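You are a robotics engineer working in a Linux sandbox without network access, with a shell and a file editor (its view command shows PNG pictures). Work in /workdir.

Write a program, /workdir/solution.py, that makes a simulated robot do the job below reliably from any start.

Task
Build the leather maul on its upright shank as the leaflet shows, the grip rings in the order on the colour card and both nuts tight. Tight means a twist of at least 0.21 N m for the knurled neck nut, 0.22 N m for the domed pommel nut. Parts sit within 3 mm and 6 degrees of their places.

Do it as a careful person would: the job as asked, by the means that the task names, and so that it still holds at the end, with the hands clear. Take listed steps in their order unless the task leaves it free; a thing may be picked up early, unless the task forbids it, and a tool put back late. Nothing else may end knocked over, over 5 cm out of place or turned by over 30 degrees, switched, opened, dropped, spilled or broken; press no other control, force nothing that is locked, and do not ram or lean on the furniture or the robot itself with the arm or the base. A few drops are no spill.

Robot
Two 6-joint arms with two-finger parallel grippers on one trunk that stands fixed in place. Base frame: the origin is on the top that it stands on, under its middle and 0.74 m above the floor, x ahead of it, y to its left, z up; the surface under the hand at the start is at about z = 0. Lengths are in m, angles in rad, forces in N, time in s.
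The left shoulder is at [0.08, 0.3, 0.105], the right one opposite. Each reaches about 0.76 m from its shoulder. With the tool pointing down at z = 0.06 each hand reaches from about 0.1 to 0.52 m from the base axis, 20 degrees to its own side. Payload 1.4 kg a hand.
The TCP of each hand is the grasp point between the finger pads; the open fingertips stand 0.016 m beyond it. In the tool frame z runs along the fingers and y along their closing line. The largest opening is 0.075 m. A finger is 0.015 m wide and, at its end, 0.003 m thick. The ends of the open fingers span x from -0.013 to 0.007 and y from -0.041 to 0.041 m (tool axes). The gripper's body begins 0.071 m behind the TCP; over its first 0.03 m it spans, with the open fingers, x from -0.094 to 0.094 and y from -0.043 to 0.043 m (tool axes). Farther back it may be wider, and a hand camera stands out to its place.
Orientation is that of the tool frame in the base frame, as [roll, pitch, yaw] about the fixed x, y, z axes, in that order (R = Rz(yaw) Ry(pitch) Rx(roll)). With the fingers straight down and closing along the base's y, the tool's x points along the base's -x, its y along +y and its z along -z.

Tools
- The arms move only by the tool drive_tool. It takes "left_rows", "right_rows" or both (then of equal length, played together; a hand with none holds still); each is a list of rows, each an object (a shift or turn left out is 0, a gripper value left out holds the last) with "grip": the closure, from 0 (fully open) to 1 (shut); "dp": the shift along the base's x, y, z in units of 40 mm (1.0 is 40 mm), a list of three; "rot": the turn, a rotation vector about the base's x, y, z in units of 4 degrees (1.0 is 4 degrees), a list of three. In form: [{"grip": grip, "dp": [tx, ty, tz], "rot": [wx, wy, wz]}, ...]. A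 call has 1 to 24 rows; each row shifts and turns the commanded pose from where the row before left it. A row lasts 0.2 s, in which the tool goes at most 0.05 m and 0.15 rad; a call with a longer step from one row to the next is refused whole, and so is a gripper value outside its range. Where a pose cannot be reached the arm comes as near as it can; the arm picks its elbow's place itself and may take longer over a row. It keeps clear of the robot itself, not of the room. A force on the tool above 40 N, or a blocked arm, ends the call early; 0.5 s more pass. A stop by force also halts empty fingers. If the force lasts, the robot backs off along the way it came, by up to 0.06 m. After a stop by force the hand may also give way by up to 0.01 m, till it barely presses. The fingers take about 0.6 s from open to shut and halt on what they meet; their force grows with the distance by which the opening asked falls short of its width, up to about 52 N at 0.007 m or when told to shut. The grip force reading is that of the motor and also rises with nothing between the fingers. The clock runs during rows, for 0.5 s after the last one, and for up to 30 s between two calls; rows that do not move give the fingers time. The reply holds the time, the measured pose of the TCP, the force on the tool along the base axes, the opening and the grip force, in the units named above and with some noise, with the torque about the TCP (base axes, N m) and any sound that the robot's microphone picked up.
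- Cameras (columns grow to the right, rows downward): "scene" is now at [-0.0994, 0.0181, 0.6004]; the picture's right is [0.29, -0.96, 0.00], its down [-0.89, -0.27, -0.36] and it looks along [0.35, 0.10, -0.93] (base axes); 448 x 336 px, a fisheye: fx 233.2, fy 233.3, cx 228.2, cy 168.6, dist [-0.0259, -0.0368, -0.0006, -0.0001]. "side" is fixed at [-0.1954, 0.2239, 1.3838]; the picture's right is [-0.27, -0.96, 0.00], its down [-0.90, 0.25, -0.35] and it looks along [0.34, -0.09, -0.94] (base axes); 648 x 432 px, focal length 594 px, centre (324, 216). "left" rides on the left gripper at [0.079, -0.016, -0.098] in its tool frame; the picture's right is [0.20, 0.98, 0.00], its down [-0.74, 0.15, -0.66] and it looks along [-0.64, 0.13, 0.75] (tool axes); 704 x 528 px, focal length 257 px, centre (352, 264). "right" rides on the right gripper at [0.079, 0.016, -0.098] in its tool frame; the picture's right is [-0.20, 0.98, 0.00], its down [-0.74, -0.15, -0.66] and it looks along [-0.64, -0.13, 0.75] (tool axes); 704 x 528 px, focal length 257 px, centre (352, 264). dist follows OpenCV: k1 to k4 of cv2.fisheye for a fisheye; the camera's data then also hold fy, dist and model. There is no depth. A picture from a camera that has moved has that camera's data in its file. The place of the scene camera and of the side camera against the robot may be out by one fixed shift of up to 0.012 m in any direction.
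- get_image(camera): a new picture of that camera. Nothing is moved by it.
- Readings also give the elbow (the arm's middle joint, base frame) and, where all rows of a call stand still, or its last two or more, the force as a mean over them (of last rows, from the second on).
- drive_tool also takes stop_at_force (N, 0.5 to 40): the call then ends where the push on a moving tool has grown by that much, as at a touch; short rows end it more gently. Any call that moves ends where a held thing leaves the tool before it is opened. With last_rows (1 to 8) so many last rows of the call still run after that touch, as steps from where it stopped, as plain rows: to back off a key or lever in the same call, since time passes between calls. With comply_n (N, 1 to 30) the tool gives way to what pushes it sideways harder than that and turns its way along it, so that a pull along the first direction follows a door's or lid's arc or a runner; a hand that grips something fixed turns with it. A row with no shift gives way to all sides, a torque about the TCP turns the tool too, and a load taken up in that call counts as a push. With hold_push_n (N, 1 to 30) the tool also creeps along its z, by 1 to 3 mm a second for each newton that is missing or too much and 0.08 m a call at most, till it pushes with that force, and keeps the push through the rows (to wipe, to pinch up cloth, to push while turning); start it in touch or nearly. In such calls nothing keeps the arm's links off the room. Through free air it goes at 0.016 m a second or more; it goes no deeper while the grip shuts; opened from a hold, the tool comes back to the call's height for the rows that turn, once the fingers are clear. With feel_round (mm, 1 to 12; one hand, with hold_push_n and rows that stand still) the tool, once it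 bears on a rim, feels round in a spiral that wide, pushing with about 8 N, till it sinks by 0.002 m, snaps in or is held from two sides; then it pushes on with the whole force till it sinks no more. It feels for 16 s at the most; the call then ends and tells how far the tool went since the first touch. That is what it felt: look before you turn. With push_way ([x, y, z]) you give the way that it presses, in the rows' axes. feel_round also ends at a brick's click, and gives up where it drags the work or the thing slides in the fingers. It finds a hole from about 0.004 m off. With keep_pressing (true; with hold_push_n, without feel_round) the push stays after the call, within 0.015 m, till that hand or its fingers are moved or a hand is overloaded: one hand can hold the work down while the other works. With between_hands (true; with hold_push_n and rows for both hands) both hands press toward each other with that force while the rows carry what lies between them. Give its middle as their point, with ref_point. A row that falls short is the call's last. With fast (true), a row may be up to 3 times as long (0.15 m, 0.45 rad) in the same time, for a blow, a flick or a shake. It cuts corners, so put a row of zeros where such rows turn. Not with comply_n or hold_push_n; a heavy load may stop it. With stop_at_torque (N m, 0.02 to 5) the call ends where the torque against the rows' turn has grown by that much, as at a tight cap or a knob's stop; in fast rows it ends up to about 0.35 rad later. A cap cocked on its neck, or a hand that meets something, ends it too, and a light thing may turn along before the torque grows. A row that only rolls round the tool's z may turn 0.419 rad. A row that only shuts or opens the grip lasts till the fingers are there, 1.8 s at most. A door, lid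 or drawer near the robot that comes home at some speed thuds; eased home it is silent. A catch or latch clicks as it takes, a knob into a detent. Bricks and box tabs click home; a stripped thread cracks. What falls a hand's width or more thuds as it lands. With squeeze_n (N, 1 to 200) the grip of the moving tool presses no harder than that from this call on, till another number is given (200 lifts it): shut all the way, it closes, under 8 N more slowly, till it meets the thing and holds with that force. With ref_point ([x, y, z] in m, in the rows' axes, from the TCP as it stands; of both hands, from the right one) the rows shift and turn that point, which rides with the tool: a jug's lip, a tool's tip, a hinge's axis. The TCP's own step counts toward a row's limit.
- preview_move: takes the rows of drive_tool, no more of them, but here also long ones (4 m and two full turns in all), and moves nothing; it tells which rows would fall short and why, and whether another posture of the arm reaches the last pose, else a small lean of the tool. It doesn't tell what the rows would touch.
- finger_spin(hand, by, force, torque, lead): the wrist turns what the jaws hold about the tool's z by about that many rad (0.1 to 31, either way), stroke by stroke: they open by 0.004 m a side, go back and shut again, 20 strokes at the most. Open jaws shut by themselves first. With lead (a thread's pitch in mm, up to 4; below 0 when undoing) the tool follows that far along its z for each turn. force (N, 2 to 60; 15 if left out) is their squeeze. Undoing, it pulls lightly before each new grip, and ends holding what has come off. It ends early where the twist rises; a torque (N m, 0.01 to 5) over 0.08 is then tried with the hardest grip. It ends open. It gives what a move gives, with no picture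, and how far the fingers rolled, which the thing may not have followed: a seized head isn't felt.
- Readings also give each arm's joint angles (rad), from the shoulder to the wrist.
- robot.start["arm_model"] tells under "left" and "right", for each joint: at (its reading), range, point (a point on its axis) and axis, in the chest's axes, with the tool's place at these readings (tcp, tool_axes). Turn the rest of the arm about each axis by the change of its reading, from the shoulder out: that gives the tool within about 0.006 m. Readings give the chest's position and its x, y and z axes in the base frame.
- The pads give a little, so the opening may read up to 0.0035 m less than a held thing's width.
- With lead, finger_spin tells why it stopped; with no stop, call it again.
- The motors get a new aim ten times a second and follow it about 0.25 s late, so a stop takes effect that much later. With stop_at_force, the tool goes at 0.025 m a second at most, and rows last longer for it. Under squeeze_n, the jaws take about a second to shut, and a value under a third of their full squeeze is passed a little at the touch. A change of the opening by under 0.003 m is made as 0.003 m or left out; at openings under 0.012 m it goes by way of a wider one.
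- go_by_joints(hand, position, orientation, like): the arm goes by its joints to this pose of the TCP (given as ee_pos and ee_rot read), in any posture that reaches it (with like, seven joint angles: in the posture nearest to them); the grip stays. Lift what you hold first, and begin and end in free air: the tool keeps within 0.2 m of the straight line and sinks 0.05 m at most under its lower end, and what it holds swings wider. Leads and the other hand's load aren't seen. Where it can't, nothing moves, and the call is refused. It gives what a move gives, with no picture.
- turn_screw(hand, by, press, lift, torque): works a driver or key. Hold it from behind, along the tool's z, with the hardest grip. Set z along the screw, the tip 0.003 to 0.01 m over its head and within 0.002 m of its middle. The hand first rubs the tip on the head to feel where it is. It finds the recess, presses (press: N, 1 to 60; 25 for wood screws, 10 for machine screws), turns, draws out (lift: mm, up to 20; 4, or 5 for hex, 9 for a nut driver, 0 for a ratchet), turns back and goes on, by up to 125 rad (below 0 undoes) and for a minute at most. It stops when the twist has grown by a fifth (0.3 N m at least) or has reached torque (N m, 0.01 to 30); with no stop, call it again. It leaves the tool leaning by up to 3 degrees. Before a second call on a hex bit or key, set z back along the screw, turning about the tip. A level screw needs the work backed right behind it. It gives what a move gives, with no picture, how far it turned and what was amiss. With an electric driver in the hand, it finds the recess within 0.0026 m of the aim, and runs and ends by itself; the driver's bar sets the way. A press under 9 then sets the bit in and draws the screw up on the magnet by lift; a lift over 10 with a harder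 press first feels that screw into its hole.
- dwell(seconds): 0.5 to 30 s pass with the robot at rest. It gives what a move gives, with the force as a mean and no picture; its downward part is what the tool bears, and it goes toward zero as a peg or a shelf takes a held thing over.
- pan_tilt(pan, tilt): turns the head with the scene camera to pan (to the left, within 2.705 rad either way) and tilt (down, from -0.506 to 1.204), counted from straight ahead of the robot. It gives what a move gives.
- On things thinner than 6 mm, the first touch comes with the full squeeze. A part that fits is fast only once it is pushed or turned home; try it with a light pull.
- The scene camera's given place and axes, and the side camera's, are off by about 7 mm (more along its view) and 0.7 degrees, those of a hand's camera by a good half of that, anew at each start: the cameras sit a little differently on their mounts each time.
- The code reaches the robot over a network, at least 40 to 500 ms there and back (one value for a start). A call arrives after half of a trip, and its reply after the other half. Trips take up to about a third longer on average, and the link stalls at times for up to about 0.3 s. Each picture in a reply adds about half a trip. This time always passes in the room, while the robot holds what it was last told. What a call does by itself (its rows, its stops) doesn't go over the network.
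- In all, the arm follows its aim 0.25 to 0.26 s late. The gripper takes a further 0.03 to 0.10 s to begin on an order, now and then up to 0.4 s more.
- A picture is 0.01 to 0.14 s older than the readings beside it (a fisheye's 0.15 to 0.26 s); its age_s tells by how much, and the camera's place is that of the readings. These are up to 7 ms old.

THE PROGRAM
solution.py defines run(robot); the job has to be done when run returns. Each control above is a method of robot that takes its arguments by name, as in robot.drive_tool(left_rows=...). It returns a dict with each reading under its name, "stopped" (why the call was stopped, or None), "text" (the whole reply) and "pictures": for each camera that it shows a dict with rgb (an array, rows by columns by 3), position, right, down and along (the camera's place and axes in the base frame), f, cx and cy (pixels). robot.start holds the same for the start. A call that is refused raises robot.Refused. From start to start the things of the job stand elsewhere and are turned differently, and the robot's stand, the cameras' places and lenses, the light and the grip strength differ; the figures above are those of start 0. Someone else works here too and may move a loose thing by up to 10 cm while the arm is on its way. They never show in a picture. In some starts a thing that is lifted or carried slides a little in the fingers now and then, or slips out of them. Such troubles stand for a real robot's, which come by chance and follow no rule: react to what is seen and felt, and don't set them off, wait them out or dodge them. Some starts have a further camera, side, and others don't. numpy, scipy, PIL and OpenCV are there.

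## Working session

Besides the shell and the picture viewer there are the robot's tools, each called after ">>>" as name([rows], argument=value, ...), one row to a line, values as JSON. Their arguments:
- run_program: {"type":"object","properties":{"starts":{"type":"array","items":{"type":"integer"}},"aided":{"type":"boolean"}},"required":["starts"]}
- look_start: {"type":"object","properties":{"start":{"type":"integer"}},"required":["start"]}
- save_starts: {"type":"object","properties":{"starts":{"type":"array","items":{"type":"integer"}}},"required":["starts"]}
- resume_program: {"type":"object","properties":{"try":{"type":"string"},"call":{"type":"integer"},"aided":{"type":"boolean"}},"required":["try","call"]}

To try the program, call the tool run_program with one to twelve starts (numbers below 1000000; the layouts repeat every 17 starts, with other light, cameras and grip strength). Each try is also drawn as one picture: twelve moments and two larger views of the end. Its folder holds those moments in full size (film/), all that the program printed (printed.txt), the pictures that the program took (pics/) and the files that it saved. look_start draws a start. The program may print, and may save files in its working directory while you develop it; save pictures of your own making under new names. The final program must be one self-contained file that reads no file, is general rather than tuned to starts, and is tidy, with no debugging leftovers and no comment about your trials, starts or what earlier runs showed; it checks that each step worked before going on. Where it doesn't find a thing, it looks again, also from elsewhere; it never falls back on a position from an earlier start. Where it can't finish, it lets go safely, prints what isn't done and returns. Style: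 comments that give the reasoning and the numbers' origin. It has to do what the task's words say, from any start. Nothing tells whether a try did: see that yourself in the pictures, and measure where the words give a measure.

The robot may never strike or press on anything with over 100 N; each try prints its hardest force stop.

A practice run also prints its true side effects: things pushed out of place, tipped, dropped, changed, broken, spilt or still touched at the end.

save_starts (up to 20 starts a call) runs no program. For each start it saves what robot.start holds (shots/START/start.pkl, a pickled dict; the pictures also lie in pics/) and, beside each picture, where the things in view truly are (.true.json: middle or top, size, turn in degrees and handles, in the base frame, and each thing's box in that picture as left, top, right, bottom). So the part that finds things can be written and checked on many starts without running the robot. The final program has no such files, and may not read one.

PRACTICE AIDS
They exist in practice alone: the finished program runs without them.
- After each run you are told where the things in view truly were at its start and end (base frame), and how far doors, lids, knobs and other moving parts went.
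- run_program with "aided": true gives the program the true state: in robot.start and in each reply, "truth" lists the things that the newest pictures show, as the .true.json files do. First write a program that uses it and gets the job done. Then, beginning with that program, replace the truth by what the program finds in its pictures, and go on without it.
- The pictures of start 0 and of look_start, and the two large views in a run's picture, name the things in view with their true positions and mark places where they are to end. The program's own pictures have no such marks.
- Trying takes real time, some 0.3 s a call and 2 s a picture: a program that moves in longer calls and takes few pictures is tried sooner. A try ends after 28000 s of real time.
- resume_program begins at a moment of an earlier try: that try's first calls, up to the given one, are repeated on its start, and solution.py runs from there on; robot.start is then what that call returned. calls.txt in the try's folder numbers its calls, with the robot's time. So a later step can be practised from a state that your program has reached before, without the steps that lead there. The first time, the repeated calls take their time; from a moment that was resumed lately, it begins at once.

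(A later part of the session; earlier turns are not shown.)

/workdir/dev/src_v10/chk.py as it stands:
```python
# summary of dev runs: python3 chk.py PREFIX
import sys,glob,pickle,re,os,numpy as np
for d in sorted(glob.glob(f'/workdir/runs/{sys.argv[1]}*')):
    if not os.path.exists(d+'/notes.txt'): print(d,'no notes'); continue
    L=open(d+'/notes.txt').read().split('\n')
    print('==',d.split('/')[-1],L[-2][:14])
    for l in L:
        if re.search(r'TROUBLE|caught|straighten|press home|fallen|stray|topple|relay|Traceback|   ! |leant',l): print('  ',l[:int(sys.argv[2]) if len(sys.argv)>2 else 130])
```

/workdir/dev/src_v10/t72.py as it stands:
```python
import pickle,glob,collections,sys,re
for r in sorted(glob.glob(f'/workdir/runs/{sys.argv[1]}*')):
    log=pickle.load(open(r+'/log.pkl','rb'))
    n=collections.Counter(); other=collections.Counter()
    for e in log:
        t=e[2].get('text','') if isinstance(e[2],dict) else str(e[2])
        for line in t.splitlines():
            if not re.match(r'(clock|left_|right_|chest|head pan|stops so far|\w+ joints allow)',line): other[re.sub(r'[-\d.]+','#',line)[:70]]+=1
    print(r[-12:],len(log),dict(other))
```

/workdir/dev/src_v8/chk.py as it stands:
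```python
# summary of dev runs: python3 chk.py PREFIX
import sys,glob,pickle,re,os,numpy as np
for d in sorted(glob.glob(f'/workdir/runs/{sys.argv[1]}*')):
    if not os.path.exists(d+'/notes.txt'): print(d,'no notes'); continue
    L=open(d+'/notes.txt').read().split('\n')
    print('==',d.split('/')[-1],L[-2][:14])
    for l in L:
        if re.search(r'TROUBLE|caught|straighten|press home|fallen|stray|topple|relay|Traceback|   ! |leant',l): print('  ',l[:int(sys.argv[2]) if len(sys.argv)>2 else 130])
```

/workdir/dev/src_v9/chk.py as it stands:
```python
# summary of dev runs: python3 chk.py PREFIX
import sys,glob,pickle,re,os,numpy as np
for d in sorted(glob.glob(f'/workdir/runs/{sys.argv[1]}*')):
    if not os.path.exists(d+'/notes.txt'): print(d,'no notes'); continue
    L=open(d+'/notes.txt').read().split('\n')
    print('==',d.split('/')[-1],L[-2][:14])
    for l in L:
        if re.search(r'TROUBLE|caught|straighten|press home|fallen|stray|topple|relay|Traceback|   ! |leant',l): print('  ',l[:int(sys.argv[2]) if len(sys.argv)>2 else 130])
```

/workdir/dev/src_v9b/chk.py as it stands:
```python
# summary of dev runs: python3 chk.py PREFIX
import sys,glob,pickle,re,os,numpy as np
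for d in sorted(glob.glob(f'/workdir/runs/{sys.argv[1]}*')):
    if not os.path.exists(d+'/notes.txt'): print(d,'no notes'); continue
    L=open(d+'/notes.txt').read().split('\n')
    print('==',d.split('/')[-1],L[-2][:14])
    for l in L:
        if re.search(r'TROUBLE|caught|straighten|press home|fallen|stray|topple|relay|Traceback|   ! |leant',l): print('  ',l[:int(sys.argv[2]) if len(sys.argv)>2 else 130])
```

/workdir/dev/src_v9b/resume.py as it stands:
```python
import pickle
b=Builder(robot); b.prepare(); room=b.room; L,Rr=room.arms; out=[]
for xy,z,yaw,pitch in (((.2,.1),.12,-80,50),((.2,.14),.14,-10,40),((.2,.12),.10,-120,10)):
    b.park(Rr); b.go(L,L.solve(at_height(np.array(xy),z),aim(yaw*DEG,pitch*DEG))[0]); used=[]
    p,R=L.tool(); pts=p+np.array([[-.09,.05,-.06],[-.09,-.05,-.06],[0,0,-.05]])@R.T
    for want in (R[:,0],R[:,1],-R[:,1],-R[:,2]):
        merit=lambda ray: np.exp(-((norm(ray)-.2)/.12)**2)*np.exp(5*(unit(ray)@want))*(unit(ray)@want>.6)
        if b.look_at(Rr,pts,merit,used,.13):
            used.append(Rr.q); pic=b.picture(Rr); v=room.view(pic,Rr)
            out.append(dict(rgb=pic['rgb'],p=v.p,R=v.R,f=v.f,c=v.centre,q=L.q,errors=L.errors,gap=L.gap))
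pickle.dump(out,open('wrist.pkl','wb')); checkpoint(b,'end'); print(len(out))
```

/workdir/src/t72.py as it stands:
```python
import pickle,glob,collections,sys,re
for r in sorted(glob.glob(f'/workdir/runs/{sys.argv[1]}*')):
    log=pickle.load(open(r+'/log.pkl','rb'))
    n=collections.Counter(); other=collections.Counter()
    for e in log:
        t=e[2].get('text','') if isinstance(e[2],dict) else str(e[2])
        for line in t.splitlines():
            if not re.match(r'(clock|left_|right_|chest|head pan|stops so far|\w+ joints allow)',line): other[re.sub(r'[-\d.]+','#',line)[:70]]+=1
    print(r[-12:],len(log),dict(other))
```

>>> run_program(starts=[310,311,312,313,314,315,316,317,318,319,320,321])

```text
start 310: the program ran to its end; ended at 1762 s after 894 calls; force stops 0; side effects: none; picture: runs/067_start310/film.png
truly, at the start (base frame, m): maul head middle [0.201, 0.102, 0.03], turned -121.0 degrees; wide brass washer middle [0.267, 0.332, 0.004], turned -169.0 degrees; leather grip ring middle [0.37, 0.066, 0.005], turned 16.0 degrees; leather grip ring middle [0.266, 0.397, 0.005], turned -3.0 degrees; leather grip ring middle [0.443, -0.019, 0.005], turned -35.0 degrees; leather grip ring middle [0.381, 0.327, 0.005], turned 155.0 degrees; leather grip ring middle [0.421, 0.477, 0.005], turned 155.0 degrees; leather grip ring middle [0.216, -0.026, 0.005], turned -69.0 degrees; leather grip ring middle [0.452, 0.143, 0.005], turned -148.0 degrees; leather grip ring middle [0.313, -0.002, 0.005], turned 76.0 degrees; leather grip ring middle [0.255, 0.475, 0.005], turned -47.0 degrees; small brass washer middle [0.438, -0.076, 0.004], turned -174.0 degrees; knurled neck nut middle [0.285, 0.088, 0.007], turned 94.0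 degrees; domed pommel nut middle [0.144, -0.049, 0.011], turned -96.0 degrees; maul shank middle [0.33, 0.21, 0.11], turned -90.0 degrees; colour card middle [0.606, 0.422, 0.068], turned -92.0 degrees
truly, at the end (base frame, m): maul head middle [0.33, 0.21, 0.05], turned -46.0 degrees; wide brass washer middle [0.33, 0.211, 0.084], turned -113.0 degrees; leather grip ring middle [0.33, 0.21, 0.107], turned 42.0 degrees; leather grip ring middle [0.33, 0.211, 0.177], turned -78.0 degrees; leather grip ring middle [0.33, 0.21, 0.127], turned -2.0 degrees; leather grip ring middle [0.33, 0.21, 0.157], turned 129.0 degrees; leather grip ring middle [0.33, 0.21, 0.147], turned 102.0 degrees; leather grip ring middle [0.33, 0.21, 0.137], turned -27.0 degrees; leather grip ring middle [0.33, 0.211, 0.167], turned -175.0 degrees; leather grip ring middle [0.33, 0.21, 0.117], turned 112.0 degrees; leather grip ring middle [0.33, 0.211, 0.187], turned -109.0 degrees; small brass washer middle [0.33, 0.21, 0.195], turned -153.0 degrees; knurled neck nut middle [0.33, 0.21, 0.095], turned 105.0 degrees; domed pommel nut middle [0.33, 0.21, 0.21], turned -59.0 degrees; maul shank middle [0.33, 0.21, 0.11], turned -91.0 degrees
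Trying again: the left arm was stopped (stopped in row 5 (left hand): the held thing left the tool; the commanded pose is now the measured one).
The neck nut is tight at 0.44 N m.
Trying again: the left arm was stopped (stopped in row 7 (left hand): the held thing left the tool; the commanded pose is now the measured one).
The pommel nut is tight at 0.41 N m.
end [1761.7, 894] 78 939

start 311: the program ran to its end; ended at 1353 s after 828 calls; force stops 0; side effects: none; picture: runs/067_start311/film.png
truly, at the start (base frame, m): maul head middle [0.294, 0.128, 0.03], turned -82.0 degrees; wide brass washer middle [0.128, 0.069, 0.004], turned 164.0 degrees; leather grip ring middle [0.152, -0.152, 0.005], turned -142.0 degrees; leather grip ring middle [0.268, 0.417, 0.005], turned -33.0 degrees; leather grip ring middle [0.274, -0.249, 0.005], turned -50.0 degrees; leather grip ring middle [0.442, 0.256, 0.005], turned 35.0 degrees; leather grip ring middle [0.27, 0.274, 0.005], turned -180.0 degrees; leather grip ring middle [0.236, 0.008, 0.005], turned 116.0 degrees; leather grip ring middle [0.34, 0.237, 0.005], turned -122.0 degrees; leather grip ring middle [0.153, -0.086, 0.005], turned 150.0 degrees; leather grip ring middle [0.181, 0.163, 0.005], turned -40.0 degrees; small brass washer middle [0.352, -0.085, 0.004], turned 10.0 degrees; knurled neck nut middle [0.408, -0.046, 0.007], turned -16.0 degrees; domed pommel nut middle [0.283, -0.128, 0.011], turned 178.0 degrees; leaflet middle [0.558, -0.312, 0.133], turned -92.0 degrees; colour card middle [0.575, 0.171, 0.068], turned -74.0 degrees
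truly, at the end (base frame, m): maul head middle [0.331, 0.01, 0.05], turned -102.0 degrees; wide brass washer middle [0.33, 0.01, 0.084], turned -59.0 degrees; leather grip ring middle [0.33, 0.01, 0.137], turned -114.0 degrees; leather grip ring middle [0.33, 0.01, 0.177], turned -128.0 degrees; leather grip ring middle [0.33, 0.01, 0.127], turned -33.0 degrees; leather grip ring middle [0.33, 0.01, 0.107], turned -10.0 degrees; leather grip ring middle [0.33, 0.01, 0.147], turned 117.0 degrees; leather grip ring middle [0.33, 0.01, 0.157], turned 131.0 degrees; leather grip ring middle [0.33, 0.01, 0.167], turned -159.0 degrees; leather grip ring middle [0.331, 0.01, 0.117], turned 178.0 degrees; leather grip ring middle [0.33, 0.01, 0.186], turned -70.0 degrees; small brass washer middle [0.33, 0.01, 0.195], turned -17.0 degrees; knurled neck nut middle [0.33, 0.01, 0.095], turned -47.0 degrees; domed pommel nut middle [0.33, 0.01, 0.21], turned 165.0 degrees; leaflet middle [0.558, -0.312, 0.133], turned -92.0 degrees; maul shank middle [0.33, 0.01, 0.11], turned -91.0 degrees
The neck nut is tight at 0.33 N m.
Trying again: the fingers did not close on the ring.
The pommel nut is tight at 0.50 N m.
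end [1352.7, 828] 74 801

start 312: the program ran to its end; ended at 1512 s after 826 calls; force stops 0; side effects: none; picture: runs/067_start312/film.png
truly, at the start (base frame, m): maul head middle [0.162, 0.064, 0.03], turned 75.0 degrees; wide brass washer middle [0.395, 0.264, 0.004], turned 158.0 degrees; leather grip ring middle [0.323, -0.263, 0.005], turned -38.0 degrees; leather grip ring middle [0.397, 0.137, 0.005], turned -122.0 degrees; leather grip ring middle [0.114, -0.009, 0.005], turned 37.0 degrees; leather grip ring middle [0.214, -0.024, 0.005], turned 87.0 degrees; leather grip ring middle [0.35, 0.344, 0.005], turned 14.0 degrees; leather grip ring middle [0.337, -0.329, 0.005], turned 51.0 degrees; leather grip ring middle [0.418, -0.055, 0.005], turned 92.0 degrees; leather grip ring middle [0.327, -0.173, 0.005], turned -138.0 degrees; leather grip ring middle [0.318, 0.139, 0.005], turned 140.0 degrees; small brass washer middle [0.233, -0.269, 0.004], turned 4.0 degrees; knurled neck nut middle [0.248, -0.081, 0.007], turned -115.0 degrees; domed pommel nut middle [0.06, -0.112, 0.011], turned -163.0 degrees; colour card middle [0.516, 0.211, 0.068], turned -87.0 degrees; leaflet middle [0.599, -0.24, 0.133], turned -90.0 degrees
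truly, at the end (base frame, m): maul head middle [0.329, 0.01, 0.05], turned 31.0 degrees; wide brass washer middle [0.33, 0.01, 0.084], turned -55.0 degrees; leather grip ring middle [0.33, 0.01, 0.137], turned 2.0 degrees; leather grip ring middle [0.33, 0.01, 0.117], turned -146.0 degrees; leather grip ring middle [0.33, 0.01, 0.167], turned 70.0 degrees; leather grip ring middle [0.329, 0.01, 0.107], turned 102.0 degrees; leather grip ring middle [0.33, 0.01, 0.147], turned -44.0 degrees; leather grip ring middle [0.33, 0.01, 0.157], turned 104.0 degrees; leather grip ring middle [0.33, 0.01, 0.127], turned 105.0 degrees; leather grip ring middle [0.33, 0.01, 0.177], turned -127.0 degrees; leather grip ring middle [0.33, 0.01, 0.187], turned 121.0 degrees; small brass washer middle [0.33, 0.01, 0.195], turned 89.0 degrees; knurled neck nut middle [0.33, 0.01, 0.095], turned -101.0 degrees; domed pommel nut middle [0.33, 0.01, 0.21], turned 160.0 degrees; colour card middle [0.516, 0.211, 0.068], turned -87.0 degrees; maul shank middle [0.33, 0.01, 0.11], turned -91.0 degrees
The neck nut is tight at 0.39 N m.
The pommel nut is tight at 0.57 N m.
end [1512.1, 826] 80 839

start 313: the program ran to its end; ended at 1435 s after 881 calls; force stops 0; side effects: none; picture: runs/067_start313/film.png
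truly, at the start (base frame, m): maul head middle [0.464, 0.027, 0.03], turned 13.0 degrees; wide brass washer middle [0.158, 0.102, 0.004], turned -156.0 degrees; leather grip ring middle [0.387, -0.152, 0.005], turned -38.0 degrees; leather grip ring middle [0.312, 0.249, 0.005], turned -111.0 degrees; leather grip ring middle [0.396, -0.26, 0.005], turned -89.0 degrees; leather grip ring middle [0.539, 0.009, 0.005], turned -180.0 degrees; leather grip ring middle [0.349, 0.362, 0.005], turned 84.0 degrees; leather grip ring middle [0.289, 0.192, 0.005], turned -26.0 degrees; leather grip ring middle [0.379, -0.074, 0.005], turned 47.0 degrees; leather grip ring middle [0.189, -0.16, 0.005], turned 89.0 degrees; leather grip ring middle [0.235, -0.038, 0.005], turned 5.0 degrees; small brass washer middle [0.226, 0.093, 0.004], turned -123.0 degrees; knurled neck nut middle [0.23, -0.289, 0.007], turned -180.0 degrees; domed pommel nut middle [0.116, -0.04, 0.011], turned -104.0 degrees; leaflet middle [0.58, -0.269, 0.133], turned -93.0 degrees; colour card middle [0.61, 0.246, 0.068], turned -87.0 degrees
truly, at the end (base frame, m): maul head middle [0.33, 0.009, 0.05], turned -3.0 degrees; wide brass washer middle [0.33, 0.009, 0.084], turned -106.0 degrees; leather grip ring middle [0.33, 0.01, 0.137], turned -35.0 degrees; leather grip ring middle [0.33, 0.01, 0.117], turned -151.0 degrees; leather grip ring middle [0.33, 0.01, 0.127], turned -50.0 degrees; leather grip ring middle [0.33, 0.01, 0.157], turned -176.0 degrees; leather grip ring middle [0.33, 0.01, 0.147], turned 25.0 degrees; leather grip ring middle [0.33, 0.01, 0.107], turned -44.0 degrees; leather grip ring middle [0.33, 0.01, 0.167], turned -6.0 degrees; leather grip ring middle [0.33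, 0.01, 0.177], turned 112.0 degrees; leather grip ring middle [0.33, 0.01, 0.187], turned -7.0 degrees; small brass washer middle [0.33, 0.01, 0.195], turned -153.0 degrees; knurled neck nut middle [0.33, 0.01, 0.095], turned -108.0 degrees; domed pommel nut middle [0.33, 0.01, 0.21], turned -97.0 degrees; leaflet middle [0.58, -0.269, 0.133], turned -93.0 degrees; maul shank middle [0.33, 0.01, 0.11], turned -91.0 degrees
Trying again: the left arm was stopped (stopped in row 4 (left hand): the held thing left the tool; the commanded pose is now the measured one).
Trying again: the right arm was stopped (stopped in row 4 (right hand): the held thing left the tool; the commanded pose is now the measured one).
The neck nut is tight at 0.51 N m.
The pommel nut is tight at 0.32 N m.
end [1435.3, 881] 81 812

start 314: the program ran to its end; ended at 1741 s after 949 calls; force stops 0; side effects: none; picture: runs/067_start314/film.png
truly, at the start (base frame, m): maul head middle [0.347, 0.121, 0.03], turned 58.0 degrees; wide brass washer middle [0.083, -0.099, 0.004], turned 16.0 degrees; leather grip ring middle [0.115, -0.471, 0.005], turned -175.0 degrees; leather grip ring middle [0.203, -0.077, 0.005], turned -100.0 degrees; leather grip ring middle [0.398, -0.526, 0.005], turned -161.0 degrees; leather grip ring middle [0.22, -0.163, 0.005], turned 14.0 degrees; leather grip ring middle [0.458, -0.116, 0.005], turned 98.0 degrees; leather grip ring middle [0.272, -0.322, 0.005], turned 104.0 degrees; leather grip ring middle [0.295, -0.018, 0.005], turned -15.0 degrees; leather grip ring middle [0.343, -0.297, 0.005], turned -129.0 degrees; leather grip ring middle [0.539, -0.137, 0.005], turned 167.0 degrees; small brass washer middle [0.308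, -0.521, 0.004], turned -162.0 degrees; knurled neck nut middle [0.456, -0.205, 0.007], turned -53.0 degrees; domed pommel nut middle [0.392, -0.387, 0.011], turned 69.0 degrees; maul shank middle [0.33, -0.19, 0.11], turned -90.0 degrees; colour card middle [0.472, 0.081, 0.068], turned -78.0 degrees
truly, at the end (base frame, m): maul head middle [0.33, -0.19, 0.05], turned -35.0 degrees; wide brass washer middle [0.329, -0.19, 0.084], turned -73.0 degrees; leather grip ring middle [0.33, -0.19, 0.157], turned -176.0 degrees; leather grip ring middle [0.33, -0.19, 0.177], turned 53.0 degrees; leather grip ring middle [0.33, -0.19, 0.167], turned -106.0 degrees; leather grip ring middle [0.33, -0.189, 0.107], turned -40.0 degrees; leather grip ring middle [0.33, -0.19, 0.147], turned 122.0 degrees; leather grip ring middle [0.33, -0.19, 0.137], turned 152.0 degrees; leather grip ring middle [0.33, -0.19, 0.127], turned -45.0 degrees; leather grip ring middle [0.33, -0.19, 0.117], turned -144.0 degrees; leather grip ring middle [0.33, -0.19, 0.187], turned 167.0 degrees; small brass washer middle [0.33, -0.19, 0.195], turned -99.0 degrees; knurled neck nut middle [0.33, -0.19, 0.095], turned -66.0 degrees; domed pommel nut middle [0.33, -0.19, 0.21], turned 83.0 degrees; maul shank middle [0.33, -0.19, 0.11], turned -91.0 degrees; colour card middle [0.472, 0.081, 0.068], turned -78.0 degrees
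The neck nut is tight at 0.50 N m.
Trying again: the fingers did not close on the ring.
Trying again: the right arm was stopped (stopped in row 4 (right hand): the held thing left the tool; the commanded pose is now the measured one).
Trying again: the right arm was stopped (stopped in row 9 (right hand): the held thing left the tool; the commanded pose is now the measured one).
Trying again: the right arm was stopped (stopped in row 5 (right hand): the held thing left the tool; the commanded pose is now the measured one).
The pommel nut is tight at 0.45 N m.
end [1741.3, 949] 83 1020

start 315: the program ran to its end; ended at 1437 s after 849 calls; force stops 0; side effects: none; picture: runs/067_start315/film.png
truly, at the start (base frame, m): maul head middle [0.387, -0.168, 0.03], turned -8.0 degrees; wide brass washer middle [0.226, 0.26, 0.004], turned -120.0 degrees; leather grip ring middle [0.448, -0.382, 0.005], turned 78.0 degrees; leather grip ring middle [0.446, 0.135, 0.005], turned 10.0 degrees; leather grip ring middle [0.407, 0.017, 0.005], turned 156.0 degrees; leather grip ring middle [0.41, -0.065, 0.005], turned -147.0 degrees; leather grip ring middle [0.368, 0.195, 0.005], turned 118.0 degrees; leather grip ring middle [0.456, -0.247, 0.005], turned 153.0 degrees; leather grip ring middle [0.135, 0.007, 0.005], turned 22.0 degrees; leather grip ring middle [0.27, -0.125, 0.005], turned 166.0 degrees; leather grip ring middle [0.235, 0.171, 0.005], turned 148.0 degrees; small brass washer middle [0.294, 0.119, 0.004], turned 20.0 degrees; knurled neck nut middle [0.368, -0.295, 0.007], turned 108.0 degrees; domed pommel nut middle [0.143, -0.079, 0.011], turned -36.0 degrees; colour card middle [0.482, 0.279, 0.068], turned -102.0 degrees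; leaflet middle [0.599, -0.24, 0.133], turned -90.0 degrees
truly, at the end (base frame, m): maul head middle [0.33, 0.01, 0.05], turned 9.0 degrees; wide brass washer middle [0.33, 0.01, 0.084], turned 141.0 degrees; leather grip ring middle [0.33, 0.011, 0.137], turned 136.0 degrees; leather grip ring middle [0.33, 0.01, 0.177], turned -99.0 degrees; leather grip ring middle [0.33, 0.01, 0.167], turned 68.0 degrees; leather grip ring middle [0.33, 0.011, 0.157], turned 163.0 degrees; leather grip ring middle [0.33, 0.01, 0.147], turned 89.0 degrees; leather grip ring middle [0.33, 0.01, 0.107], turned -167.0 degrees; leather grip ring middle [0.33, 0.01, 0.127], turned 54.0 degrees; leather grip ring middle [0.33, 0.01, 0.117], turned -172.0 degrees; leather grip ring middle [0.33, 0.01, 0.187], turned 126.0 degrees; small brass washer middle [0.33, 0.01, 0.195], turned 9.0 degrees; knurled neck nut middle [0.33, 0.01, 0.095], turned 124.0 degrees; domed pommel nut middle [0.33, 0.01, 0.21], turned -44.0 degrees; colour card middle [0.482, 0.279, 0.068], turned -102.0 degrees; maul shank middle [0.33, 0.01, 0.11], turned -91.0 degrees
The neck nut is tight at 0.34 N m.
Trying again: the pommel nut is no longer where it was.
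Trying again: the left arm was stopped (stopped in row 4 (left hand): the held thing left the tool; the commanded pose is now the measured one).
The pommel nut is tight at 0.31 N m.
end [1436.9, 849] 83 865

start 316: the program ran to its end; ended at 1645 s after 824 calls; force stops 0; side effects: none; picture: runs/067_start316/film.png
truly, at the start (base frame, m): maul head middle [0.387, 0.275, 0.03], turned -87.0 degrees; wide brass washer middle [0.27, 0.169, 0.004], turned -90.0 degrees; leather grip ring middle [0.23, -0.092, 0.005], turned -176.0 degrees; leather grip ring middle [0.233, 0.089, 0.005], turned -10.0 degrees; leather grip ring middle [0.256, -0.031, 0.005], turned -129.0 degrees; leather grip ring middle [0.306, 0.363, 0.005], turned -43.0 degrees; leather grip ring middle [0.174, 0.084, 0.005], turned -129.0 degrees; leather grip ring middle [0.434, 0.086, 0.005], turned -39.0 degrees; leather grip ring middle [0.51, 0.27, 0.005], turned -70.0 degrees; leather grip ring middle [0.497, 0.117, 0.005], turned 120.0 degrees; leather grip ring middle [0.135, 0.205, 0.005], turned 90.0 degrees; small brass washer middle [0.403, -0.052, 0.004], turned -39.0 degrees; knurled neck nut middle [0.414, 0.145, 0.007], turned 173.0 degrees; domed pommel nut middle [0.132, -0.071, 0.011], turned -152.0 degrees; leaflet middle [0.573, -0.231, 0.133], turned -89.0 degrees; colour card middle [0.62, 0.218, 0.068], turned -103.0 degrees
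truly, at the end (base frame, m): maul head middle [0.33, 0.061, 0.05], turned -126.0 degrees; wide brass washer middle [0.33, 0.061, 0.084], turned -91.0 degrees; leather grip ring middle [0.329, 0.06, 0.107], turned -151.0 degrees; leather grip ring middle [0.33, 0.06, 0.177], turned 2.0 degrees; leather grip ring middle [0.33, 0.06, 0.127], turned -132.0 degrees; leather grip ring middle [0.33, 0.06, 0.137], turned -102.0 degrees; leather grip ring middle [0.33, 0.061, 0.147], turned -138.0 degrees; leather grip ring middle [0.33, 0.061, 0.157], turned -27.0 degrees; leather grip ring middle [0.33, 0.061, 0.167], turned -112.0 degrees; leather grip ring middle [0.33, 0.06, 0.117], turned 100.0 degrees; leather grip ring middle [0.33, 0.061, 0.187], turned 7.0 degrees; small brass washer middle [0.33, 0.06, 0.195], turned -28.0 degrees; knurled neck nut middle [0.33, 0.06, 0.095], turned 124.0 degrees; domed pommel nut middle [0.33, 0.06, 0.21], turned -117.0 degrees; maul shank middle [0.33, 0.06, 0.11], turned -91.0 degrees; leaflet middle [0.573, -0.231, 0.133], turned -89.0 degrees
The neck nut is tight at 0.42 N m.
Trying again: the pommel nut is no longer where it was.
The pommel nut is tight at 0.34 N m.
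end [1644.3, 824] 74 873

start 317: the program ran to its end; ended at 1791 s after 913 calls; force stops 0; side effects: none; picture: runs/067_start317/film.png
truly, at the start (base frame, m): maul head middle [0.24, 0.085, 0.03], turned -54.0 degrees; wide brass washer middle [0.423, 0.137, 0.004], turned -96.0 degrees; leather grip ring middle [0.206, -0.326, 0.005], turned -14.0 degrees; leather grip ring middle [0.502, 0.216, 0.005], turned -112.0 degrees; leather grip ring middle [0.273, -0.178, 0.005], turned 121.0 degrees; leather grip ring middle [0.351, 0.281, 0.005], turned -110.0 degrees; leather grip ring middle [0.344, 0.349, 0.005], turned 68.0 degrees; leather grip ring middle [0.431, -0.168, 0.005], turned 67.0 degrees; leather grip ring middle [0.357, -0.163, 0.005], turned -98.0 degrees; leather grip ring middle [0.312, -0.241, 0.005], turned 131.0 degrees; leather grip ring middle [0.398, 0.204, 0.005], turned -157.0 degrees; small brass washer middle [0.398, -0.081, 0.004], turned 158.0 degrees; knurled neck nut middle [0.158, -0.26, 0.007], turned -112.0 degrees; domed pommel nut middle [0.423, 0.035, 0.011], turned -88.0 degrees; leaflet middle [0.594, -0.218, 0.133], turned -91.0 degrees; colour card middle [0.626, 0.14, 0.068], turned -98.0 degrees
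truly, at the end (base frame, m): maul head middle [0.33, 0.009, 0.05], turned -77.0 degrees; wide brass washer middle [0.33, 0.01, 0.084], turned -145.0 degrees; leather grip ring middle [0.331, 0.01, 0.157], turned -35.0 degrees; leather grip ring middle [0.33, 0.01, 0.117], turned -150.0 degrees; leather grip ring middle [0.331, 0.01, 0.127], turned 139.0 degrees; leather grip ring middle [0.33, 0.01, 0.137], turned -162.0 degrees; leather grip ring middle [0.331, 0.01, 0.147], turned 9.0 degrees; leather grip ring middle [0.33, 0.01, 0.107], turned 96.0 degrees; leather grip ring middle [0.331, 0.01, 0.167], turned -90.0 degrees; leather grip ring middle [0.33, 0.01, 0.177], turned 163.0 degrees; leather grip ring middle [0.33, 0.01, 0.187], turned 169.0 degrees; small brass washer middle [0.33, 0.01, 0.195], turned 130.0 degrees; knurled neck nut middle [0.33, 0.01, 0.095], turned 47.0 degrees; domed pommel nut middle [0.33, 0.01, 0.21], turned -53.0 degrees; maul shank middle [0.33, 0.01, 0.11], turned -91.0 degrees
Trying again: the wide washer is no longer where it was.
The neck nut is tight at 0.32 N m.
The pommel nut is tight at 0.31 N m.
end [1791.0, 913] 87 934

start 318: the program ran to its end; ended at 1405 s after 852 calls; force stops 0; side effects: none; picture: runs/067_start318/film.png
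truly, at the start (base frame, m): maul head middle [0.377, 0.168, 0.03], turned 76.0 degrees; wide brass washer middle [0.263, 0.327, 0.004], turned -28.0 degrees; leather grip ring middle [0.138, -0.323, 0.005], turned 166.0 degrees; leather grip ring middle [0.258, 0.092, 0.005], turned -47.0 degrees; leather grip ring middle [0.15, -0.083, 0.005], turned -26.0 degrees; leather grip ring middle [0.348, -0.114, 0.005], turned -39.0 degrees; leather grip ring middle [0.465, 0.166, 0.005], turned -109.0 degrees; leather grip ring middle [0.533, 0.093, 0.005], turned -179.0 degrees; leather grip ring middle [0.14, 0.195, 0.005], turned -62.0 degrees; leather grip ring middle [0.384, -0.206, 0.005], turned 47.0 degrees; leather grip ring middle [0.425, 0.072, 0.005], turned 155.0 degrees; small brass washer middle [0.281, -0.128, 0.004], turned 41.0 degrees; knurled neck nut middle [0.208, 0.15, 0.007], turned -16.0 degrees; domed pommel nut middle [0.181, 0.069, 0.011], turned -71.0 degrees; leaflet middle [0.578, -0.242, 0.133], turned -88.0 degrees; colour card middle [0.612, 0.227, 0.068], turned -87.0 degrees
truly, at the end (base frame, m): maul head middle [0.33, 0.01, 0.05], turned 49.0 degrees; wide brass washer middle [0.33, 0.01, 0.084], turned -106.0 degrees; leather grip ring middle [0.33, 0.01, 0.157], turned -144.0 degrees; leather grip ring middle [0.33, 0.01, 0.117], turned -49.0 degrees; leather grip ring middle [0.33, 0.01, 0.127], turned -120.0 degrees; leather grip ring middle [0.33, 0.01, 0.107], turned -25.0 degrees; leather grip ring middle [0.33, 0.01, 0.147], turned -140.0 degrees; leather grip ring middle [0.33, 0.01, 0.137], turned 157.0 degrees; leather grip ring middle [0.33, 0.01, 0.167], turned -153.0 degrees; leather grip ring middle [0.33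, 0.01, 0.177], turned 77.0 degrees; leather grip ring middle [0.33, 0.01, 0.187], turned 137.0 degrees; small brass washer middle [0.33, 0.01, 0.195], turned 52.0 degrees; knurled neck nut middle [0.33, 0.01, 0.095], turned -54.0 degrees; domed pommel nut middle [0.33, 0.01, 0.21], turned -113.0 degrees; maul shank middle [0.33, 0.01, 0.11], turned -91.0 degrees; leaflet middle [0.578, -0.242, 0.133], turned -88.0 degrees
The neck nut is tight at 0.32 N m.
Trying again: the fingers did not close on the ring.
The pommel nut is tight at 0.43 N m.
end [1405.1, 852] 83 791

start 319: the program ran to its end; ended at 1617 s after 856 calls; force stops 0; side effects: none; picture: runs/067_start319/film.png
truly, at the start (base frame, m): maul head middle [0.162, 0.131, 0.03], turned 25.0 degrees; wide brass washer middle [0.464, -0.106, 0.004], turned 34.0 degrees; leather grip ring middle [0.139, -0.161, 0.005], turned -13.0 degrees; leather grip ring middle [0.235, -0.15, 0.005], turned -99.0 degrees; leather grip ring middle [0.402, -0.566, 0.005], turned -133.0 degrees; leather grip ring middle [0.176, -0.218, 0.005], turned -178.0 degrees; leather grip ring middle [0.409, 0.17, 0.005], turned -16.0 degrees; leather grip ring middle [0.352, -0.083, 0.005], turned -70.0 degrees; leather grip ring middle [0.197, 0.023, 0.005], turned -164.0 degrees; leather grip ring middle [0.442, -0.195, 0.005], turned -32.0 degrees; leather grip ring middle [0.369, -0.333, 0.005], turned -118.0 degrees; small brass washer middle [0.333, -0.501, 0.004], turned 174.0 degrees; knurled neck nut middle [0.225, -0.559, 0.007], turned 157.0 degrees; domed pommel nut middle [0.297, -0.337, 0.011], turned -22.0 degrees; maul shank middle [0.33, -0.19, 0.11], turned -90.0 degrees; leaflet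 middle [0.555, -0.499, 0.133], turned -95.0 degrees
truly, at the end (base frame, m): maul head middle [0.331, -0.19, 0.05], turned -32.0 degrees; wide brass washer middle [0.331, -0.19, 0.084], turned 13.0 degrees; leather grip ring middle [0.33, -0.19, 0.137], turned -139.0 degrees; leather grip ring middle [0.33, -0.19, 0.117], turned -83.0 degrees; leather grip ring middle [0.33, -0.19, 0.167], turned -74.0 degrees; leather grip ring middle [0.33, -0.19, 0.157], turned -117.0 degrees; leather grip ring middle [0.33, -0.19, 0.147], turned -50.0 degrees; leather grip ring middle [0.33, -0.19, 0.107], turned -14.0 degrees; leather grip ring middle [0.33, -0.19, 0.127], turned 150.0 degrees; leather grip ring middle [0.33, -0.19, 0.177], turned -77.0 degrees; leather grip ring middle [0.33, -0.19, 0.186], turned -92.0 degrees; small brass washer middle [0.33, -0.19, 0.195], turned -130.0 degrees; knurled neck nut middle [0.33, -0.19, 0.095], turned -151.0 degrees; domed pommel nut middle [0.33, -0.19, 0.21], turned -3.0 degrees; maul shank middle [0.33, -0.19, 0.11], turned -91.0 degrees; leaflet middle [0.555, -0.499, 0.133], turned -95.0 degrees
The neck nut is tight at 0.49 N m.
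The pommel nut is tight at 0.35 N m.
end [1617.3, 856] 83 887

start 320: the program ran to its end; ended at 1620 s after 859 calls; force stops 0; side effects: none; picture: runs/067_start320/film.png
truly, at the start (base frame, m): maul head middle [0.334, 0.575, 0.03], turned -81.0 degrees; wide brass washer middle [0.137, 0.498, 0.004], turned -81.0 degrees; leather grip ring middle [0.275, 0.111, 0.005], turned 138.0 degrees; leather grip ring middle [0.194, 0.195, 0.005], turned 104.0 degrees; leather grip ring middle [0.234, 0.021, 0.005], turned -177.0 degrees; leather grip ring middle [0.426, 0.491, 0.005], turned 120.0 degrees; leather grip ring middle [0.285, 0.319, 0.005], turned -43.0 degrees; leather grip ring middle [0.435, 0.334, 0.005], turned 91.0 degrees; leather grip ring middle [0.413, 0.122, 0.005], turned -151.0 degrees; leather grip ring middle [0.265, -0.039, 0.005], turned -40.0 degrees; leather grip ring middle [0.513, 0.249, 0.005], turned -86.0 degrees; small brass washer middle [0.371, -0.005, 0.004], turned 151.0 degrees; knurled neck nut middle [0.145, 0.046, 0.007], turned -118.0 degrees; domed pommel nut middle [0.35, 0.06, 0.011], turned 166.0 degrees; maul shank middle [0.33, 0.21, 0.11], turned -90.0 degrees; colour card middle [0.622, 0.416, 0.068], turned -102.0 degrees
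truly, at the end (base frame, m): maul head middle [0.33, 0.21, 0.05], turned -159.0 degrees; wide brass washer middle [0.33, 0.21, 0.084], turned 167.0 degrees; leather grip ring middle [0.33, 0.21, 0.157], turned 98.0 degrees; leather grip ring middle [0.33, 0.21, 0.177], turned 171.0 degrees; leather grip ring middle [0.33, 0.21, 0.127], turned -139.0 degrees; leather grip ring middle [0.33, 0.21, 0.107], turned 73.0 degrees; leather grip ring middle [0.33, 0.21, 0.147], turned -34.0 degrees; leather grip ring middle [0.33, 0.21, 0.137], turned 123.0 degrees; leather grip ring middle [0.33, 0.21, 0.167], turned -173.0 degrees; leather grip ring middle [0.33, 0.21, 0.117], turned 0.0 degrees; leather grip ring middle [0.33, 0.21, 0.187], turned -94.0 degrees; small brass washer middle [0.33, 0.21, 0.195], turned 171.0 degrees; knurled neck nut middle [0.33, 0.21, 0.095], turned -102.0 degrees; domed pommel nut middle [0.33, 0.21, 0.21], turned 160.0 degrees; maul shank middle [0.33, 0.21, 0.11], turned -91.0 degrees
Trying again: the left arm was stopped (stopped in row 7 (left hand): the held thing left the tool; the commanded pose is now the measured one).
Trying again: the wide washer is no longer where it was.
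The neck nut is tight at 0.42 N m.
The pommel nut is tight at 0.36 N m.
end [1620.1, 859] 82 872

start 321: the program ran to its end; ended at 1445 s after 824 calls; force stops 0; side effects: none; picture: runs/067_start321/film.png
truly, at the start (base frame, m): maul head middle [0.231, 0.21, 0.03], turned 108.0 degrees; wide brass washer middle [0.464, 0.119, 0.004], turned -30.0 degrees; leather grip ring middle [0.167, -0.007, 0.005], turned 128.0 degrees; leather grip ring middle [0.44, -0.037, 0.005], turned 5.0 degrees; leather grip ring middle [0.246, -0.262, 0.005], turned -122.0 degrees; leather grip ring middle [0.387, 0.157, 0.005], turned -128.0 degrees; leather grip ring middle [0.373, 0.313, 0.005], turned 167.0 degrees; leather grip ring middle [0.224, -0.093, 0.005], turned -162.0 degrees; leather grip ring middle [0.219, 0.095, 0.005], turned -29.0 degrees; leather grip ring middle [0.302, -0.102, 0.005], turned 98.0 degrees; leather grip ring middle [0.39, -0.125, 0.005], turned -160.0 degrees; small brass washer middle [0.356, -0.225, 0.004], turned -47.0 degrees; knurled neck nut middle [0.311, -0.165, 0.007], turned -178.0 degrees; domed pommel nut middle [0.251, -0.182, 0.011], turned -158.0 degrees; colour card middle [0.579, 0.253, 0.068], turned -85.0 degrees; leaflet middle [0.599, -0.24, 0.133], turned -90.0 degrees
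truly, at the end (base frame, m): maul head middle [0.33, 0.01, 0.05], turned 84.0 degrees; wide brass washer middle [0.33, 0.01, 0.084], turned -48.0 degrees; leather grip ring middle [0.33, 0.01, 0.107], turned 150.0 degrees; leather grip ring middle [0.33, 0.01, 0.177], turned 22.0 degrees; leather grip ring middle [0.33, 0.01, 0.167], turned -101.0 degrees; leather grip ring middle [0.33, 0.01, 0.137], turned -152.0 degrees; leather grip ring middle [0.33, 0.01, 0.147], turned 117.0 degrees; leather grip ring middle [0.33, 0.01, 0.157], turned -144.0 degrees; leather grip ring middle [0.33, 0.01, 0.127], turned -13.0 degrees; leather grip ring middle [0.33, 0.01, 0.117], turned 108.0 degrees; leather grip ring middle [0.33, 0.01, 0.187], turned -169.0 degrees; small brass washer middle [0.33, 0.01, 0.195], turned -19.0 degrees; knurled neck nut middle [0.33, 0.01, 0.095], turned -176.0 degrees; domed pommel nut middle [0.33, 0.01, 0.21], turned -165.0 degrees; maul shank middle [0.33, 0.01, 0.11], turned -91.0 degrees
The neck nut is tight at 0.35 N m.
The pommel nut is tight at 0.32 N m.
end [1445.0, 824] 73 856
```

```bash
cd /workdir/src; export OMP_NUM_THREADS=1; python3 chk.py 067 130 | grep -v "straighten\|relay\|   ! " | head -50; python3 t72.py 067 | cut -c1-200 | grep -v "{'taken': [0-9]*}$"; df -h /workdir | tail -1
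```

```text
== 067_start310 [1755s #891]  
   [235s #105] TROUBLE the left arm was stopped (stopped in row 5 (left hand): the held thing left the tool; the commanded pose is no
   [1345s #686] TROUBLE the left arm was stopped (stopped in row 7 (left hand): the held thing left the tool; the commanded pose is n
== 067_start311 [1347s #825]  
   [799s #489] TROUBLE the fingers did not close on the ring
== 067_start312 [1505s #823]  
   [897s #490] caught [ 0.4   0.43 39.11] 7.39 [0.9 0.2 2.4]
== 067_start313 [1429s #878]  
   [176s #103] TROUBLE the left arm was stopped (stopped in row 4 (left hand): the held thing left the tool; the commanded pose is no
   [212s #120] TROUBLE the right arm was stopped (stopped in row 4 (right hand): the held thing left the tool; the commanded pose is 
   [261s #141] fallen 5 0.732 [0.16 0.09 0.  ] [0. 0. 1.]
== 067_start314 [1735s #945]  
   [707s #375] TROUBLE the fingers did not close on the ring
   [978s #529] TROUBLE the right arm was stopped (stopped in row 4 (right hand): the held thing left the tool; the commanded pose is 
   [1131s #611] TROUBLE the right arm was stopped (stopped in row 9 (right hand): the held thing left the tool; the commanded pose is
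   [1182s #643] caught [ 4.54  2.89 21.06] 11.921 [-1.  -0.6  6.3]
   [1185s #645] caught [ 3.64  2.6  20.96] 11.765 [-0.3  0.2  5.5]
   [1188s #647] caught [ 0.36  1.13 20.83] 11.646 [-0.7 -0.2  5.1]
   [1341s #726] TROUBLE the right arm was stopped (stopped in row 5 (right hand): the held thing left the tool; the commanded pose is
== 067_start315 [1431s #846]  
   [1036s #629] TROUBLE the pommel nut is no longer where it was
   [1067s #646] TROUBLE the left arm was stopped (stopped in row 4 (left hand): the held thing left the tool; the commanded pose is n
   [1116s #668] fallen 5 0.602 [ 0.15 -0.07  0.01] [0. 0. 1.]
== 067_start316 [1637s #821]  
   [1238s #630] TROUBLE the pommel nut is no longer where it was
== 067_start317 [1784s #910]  
   [197s #84] caught [ 2.89  4.17 77.08] 11.819 [-1.3 -2.5  3.3]
   [293s #130] TROUBLE the wide washer is no longer where it was
== 067_start318 [1399s #849]  
   [673s #404] TROUBLE the fingers did not close on the ring
== 067_start319 [1611s #852]  
== 067_start320 [1614s #856]  
   [152s #66] TROUBLE the left arm was stopped (stopped in row 7 (left hand): the held thing left the tool; the commanded pose is now
   [259s #127] TROUBLE the wide washer is no longer where it was
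== 067_start321 [1438s #821]  
067_start310 895 {'taken': 78, 'stopped in row # (left hand): the held thing left the tool; the comman': 2, 'heard: thud': 1}
067_start313 882 {'taken': 81, 'stopped in row # (left hand): the held thing left the tool; the comman': 1, 'stopped in row # (right hand): the held thing left the tool; the comma': 1}
067_start314 950 {'taken': 83, 'stopped in row # (right hand): the held thing left the tool; the comma': 3, 'heard: thud': 2}
067_start315 850 {'taken': 83, 'stopped in row # (left hand): the held thing left the tool; the comman': 1}
067_start320 860 {'taken': 82, 'stopped in row # (left hand): the held thing left the tool; the comman': 1}
/dev/vda        252G  7.3G   74G   9% /
```

```bash
cd /workdir/src; cat dev_note.py; echo ------; cat resume.py; echo ------; grep -n "checkpoint\|flip_test\|inject" p*.py | cut -c1-200; ls ../runs/067_start321/ck_* | tr '\n' ' ' | sed 's#../runs/067_start321/##g'
```

```text
import numpy as np
np.set_printoptions(precision=2,suppress=True,linewidth=190)
CLOCK=[0,0]; NOTES=[]; QUIET=[False]
def note(*a):
    a=[(round(float(x),3) if isinstance(x,(float,np.floating)) else x) for x in a]
    s=f'[{CLOCK[0]:.0f}s #{CLOCK[1]}] '+' '.join(str(x).replace('\n','') for x in a); NOTES.append(s)
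    if not QUIET[0]: print(s)
import pickle,cv2
TRUTH=[None]; DUMPS=[]; LAST={}
def _pack(view):
    return dict(p=view.p,R=view.R,f=view.f,centre=view.centre,hand=view.arm.hand,q=view.q,pic=LAST.get('n'),truth=TRUTH[0],clock=tuple(CLOCK))
def dump(view,arm,room,rod,part,rise):
    p,R=arm.tool(view.q if view.arm is arm else None)
    DUMPS.append(dict(_pack(view),kind='align',worker=arm.hand,tool=(p,R),gap=arm.gap,shape=arm.load.shape.name,load=(arm.load.centre.copy(),arm.load.axes.copy()),xy=room.plate.xy.copy(),built=room.built,rod=rod,part=part,rise=rise))
def dump_seat(view,room,index,shift):
    DUMPS.append(dict(_pack(view),kind='seat',xy=room.plate.xy.copy(),index=index,shift=shift))
def true_state(b,arm):
    if not LAST.get('aided'): return
    T=b.robot.get_image(camera=arm.hand).get('truth') or []
    sh=[t for t in T if 'shank' in t['name']]; hi=[t for t in T if t['centre'][2]>.21]
    if sh and hi:
        p,R=arm.tool(); h=np.cross(R[:,1],[0,0,1]); d=np.array(hi[0]['centre'])-[*sh[0]['centre'][:2],.211+arm.load.shape.middle]
        note('   TRUE along,side,up',np.array([d@h,d@R[:,1],d[2]])*1e3,'tilt',hi[0]['tilt'],'model up',((p+R@arm.load.centre)[2]-.211-arm.load.shape.middle)*1e3)
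def true_nut(b,arm,shape):
    T=[t for t in b.robot.log[-1][2].get('truth') or [] if shape.name.split()[0] in t['name'] or 'shank' in t['name']]
    if T: note('   TRUE nut',[(t['centre'][2],t['yaw'],t['tilt']) for t in T])
DROP=[]
class Log:
    def __init__(s,robot):
        s.r=robot; s.start=robot.start; s.Refused=robot.Refused; s.log=[('start',{},s.strip(robot.start))]; LAST['aided']='truth' in robot.start; LAST['n']=0
    def strip(s,r):
        r=dict(r); r['pictures']={c:{k:v for k,v in p.items() if k!='rgb'} for c,p in r.get('pictures',{}).items()}; return r
    def __getattr__(s,n):
        f=getattr(s.r,n)
        def g(**kw):
            if n=='drive_tool' and DROP and DROP[0] is not None:
                key=DROP[1]+'_rows'; rows=kw.get(key) or []; moving=[x for x in rows if 'dp' in x]
                if moving and DROP[0]<len(moving):
                    k=DROP[0]; DROP[0]=None
                    note('INJECT row',k,'of',len(moving))
                    g(**{key:(moving[:k]+[dict(x,grip=DROP[2]) for x in moving[k:k+3]])[-24:]}); r=g(**{key:[{'grip':1}]})
                    note('INJECTED at',np.array(r[DROP[1]+'_ee_pos']))
                    return dict(r,stopped='injected: the held thing left the tool')
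                DROP[0]-=len(moving)
            r=f(**kw); s.log.append((n,kw,s.strip(r))); CLOCK[0]=r.get('clock',CLOCK[0]); CLOCK[1]+=1
            if r.get('pictures'): LAST['n']+=1; TRUTH[0]=r.get('truth')
            ex=[l for l in r.get('text','').split('\n') if l and not l.startswith(('stops so far','clock','left_','right_','chest','head pan')) and 'joints allow' not in l]
            if ex and n!='get_image': note('   !',n,' '.join(ex)[:300])
            return r
        return g
import copyreg,os
G={}
class P(pickle.Pickler):
    def persistent_id(s,o):
        if isinstance(o,Log): return 'robot'
        if type(o).__name__=='Shape':
            return [k for k,v in G.items() if v is o][0]
        if isinstance(o,type) and G.get(o.__name__) is o and o.__name__!='Rotation': return o.__name__
    def reducer_override(s,o):
        if not isinstance(o,type) and G.get(type(o).__name__) is type(o): return (blank,(type(o),),o.__dict__)
        return NotImplemented
def blank(c): return object.__new__(c)
class U(pickle.Unpickler):
    def persistent_load(s,k): return G[k]
def checkpoint(b,tag=''):
    if os.path.exists('/workdir/src/stop_after') and b.done>int(open('/workdir/src/stop_after').read()): raise KeyError('stop')
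    poses=[a.poses for a in b.room.arms]
    for a in b.room.arms: a.poses=None
    with open(f'ck_{CLOCK[1]}.pkl','wb') as f: P(f).dump(b)
    for a,p in zip(b.room.arms,poses): a.poses=p
    note('checkpoint',tag)
def restore(path,g,robot=None):
    G.update(g); G['robot']=robot
    b=U(open(path,'rb')).load()
    for a in b.room.arms: a.poses=a._free_poses()
    CLOCK[1]=int(path.split('_')[-1][:-4])
    return b
def logged(fn,g):
    def run(robot):
        import traceback,time
        L=Log(robot); QUIET[0]=True; G.update(g); t0=time.time()
        if os.path.exists('/workdir/src/inject'):
            chance=float(open('/workdir/src/inject').read()); rng=np.random.default_rng(); carry=g['Builder'].carry
            def patched(self,arm,*a,**k):
                if rng.random()<chance*(.4 if self.faults>2 else 1): DROP[:]=[int(rng.integers(1,22)),arm.hand,max(1-(arm.gap+.008)/.075,0)]
                try: return carry(self,arm,*a,**k)
                finally: DROP[:]=[]
            g['Builder'].carry=patched
        try:
            if 'arm_model' in robot.start and not robot.start.get('clock') and not os.path.exists('/workdir/src/force_resume'): fn(L)
            else:
                g['note']=note; exec(open('/workdir/src/resume.py').read(),dict(g,robot=L,restore=lambda p:restore('/workdir/runs/'+p,g,L),LAST=LAST))
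        except Exception: note(traceback.format_exc().replace('\n',' | ')); print(traceback.format_exc()[-900:])
        finally:
            pickle.dump(L.log,open('log.pkl','wb')); pickle.dump(DUMPS,open('dumps.pkl','wb')); open('notes.txt','w').write('\n'.join(NOTES)+'\n'); print('end',CLOCK,LAST['n'],round(time.time()-t0))
    return run

FLIPPED=[]
def flip_test():
    if os.path.exists('/workdir/src/flip') and not FLIPPED:
        FLIPPED.append(1); note('FLIP TEST'); return True
------
b=dev_note.restore('/workdir/runs/062_start275/ck_341.pkl',globals(),robot); room=b.room
arm=room.arms[0]; b.drive(arm,[{}])
shape=NECK_NUT; seat=at_height(room.plate.xy,SEATS[2]+shape.middle); pitch=55*DEG; mid=-0.82
def truth():
    T=robot.log[-1][2].get('truth') or []
    return [(t['yaw'],t['tilt']) for n in ('neck','shank','wide','head') for t in T if n in t['name']]
note(robot.log[-1][2].get('truth')[0])
def sweep(yaws,h=.0045):
    c=seat+h*UP; yaws=mid+np.array(yaws)*DEG
    b.swing_to(arm,c,PADS,yaws[0],pitch); b.grip(arm,0,squeeze=200)
    for piece in zip(yaws,yaws[1:]):
        s=b.orbit(arm,c,PADS,piece,pitch); p,R=arm.tool()
        note('T',round((piece[1]-mid)/DEG),round(yaw_from(R,mid)/DEG,1),'tw',arm.torque,'f',arm.force,truth(),(p+R@PADS-c)*1e3,round(arm.gap*1e3,1),(s or '')[:40])
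    b.grip(arm,opening(shape)); note('T open',truth())
sweep(np.r_[np.arange(-20,41,6)])
sweep(np.r_[np.arange(50,-52,-4)])
sweep(np.r_[np.arange(20,-21,-4)])
------
p1_arm.py:10:from dev_note import note, checkpoint, dump, dump_seat, true_state, true_nut, flip_test  # dev
p7_job.py:494:        checkpoint(self, 'catch')  # dev
p7_job.py:728:        checkpoint(self, 'on')  # dev
p7_job.py:729:        if shape is NECK_NUT and flip_test(): self.turn_over(index, 0.009); return False  # dev
p7_job.py:798:                checkpoint(self, self.done)  # dev
```

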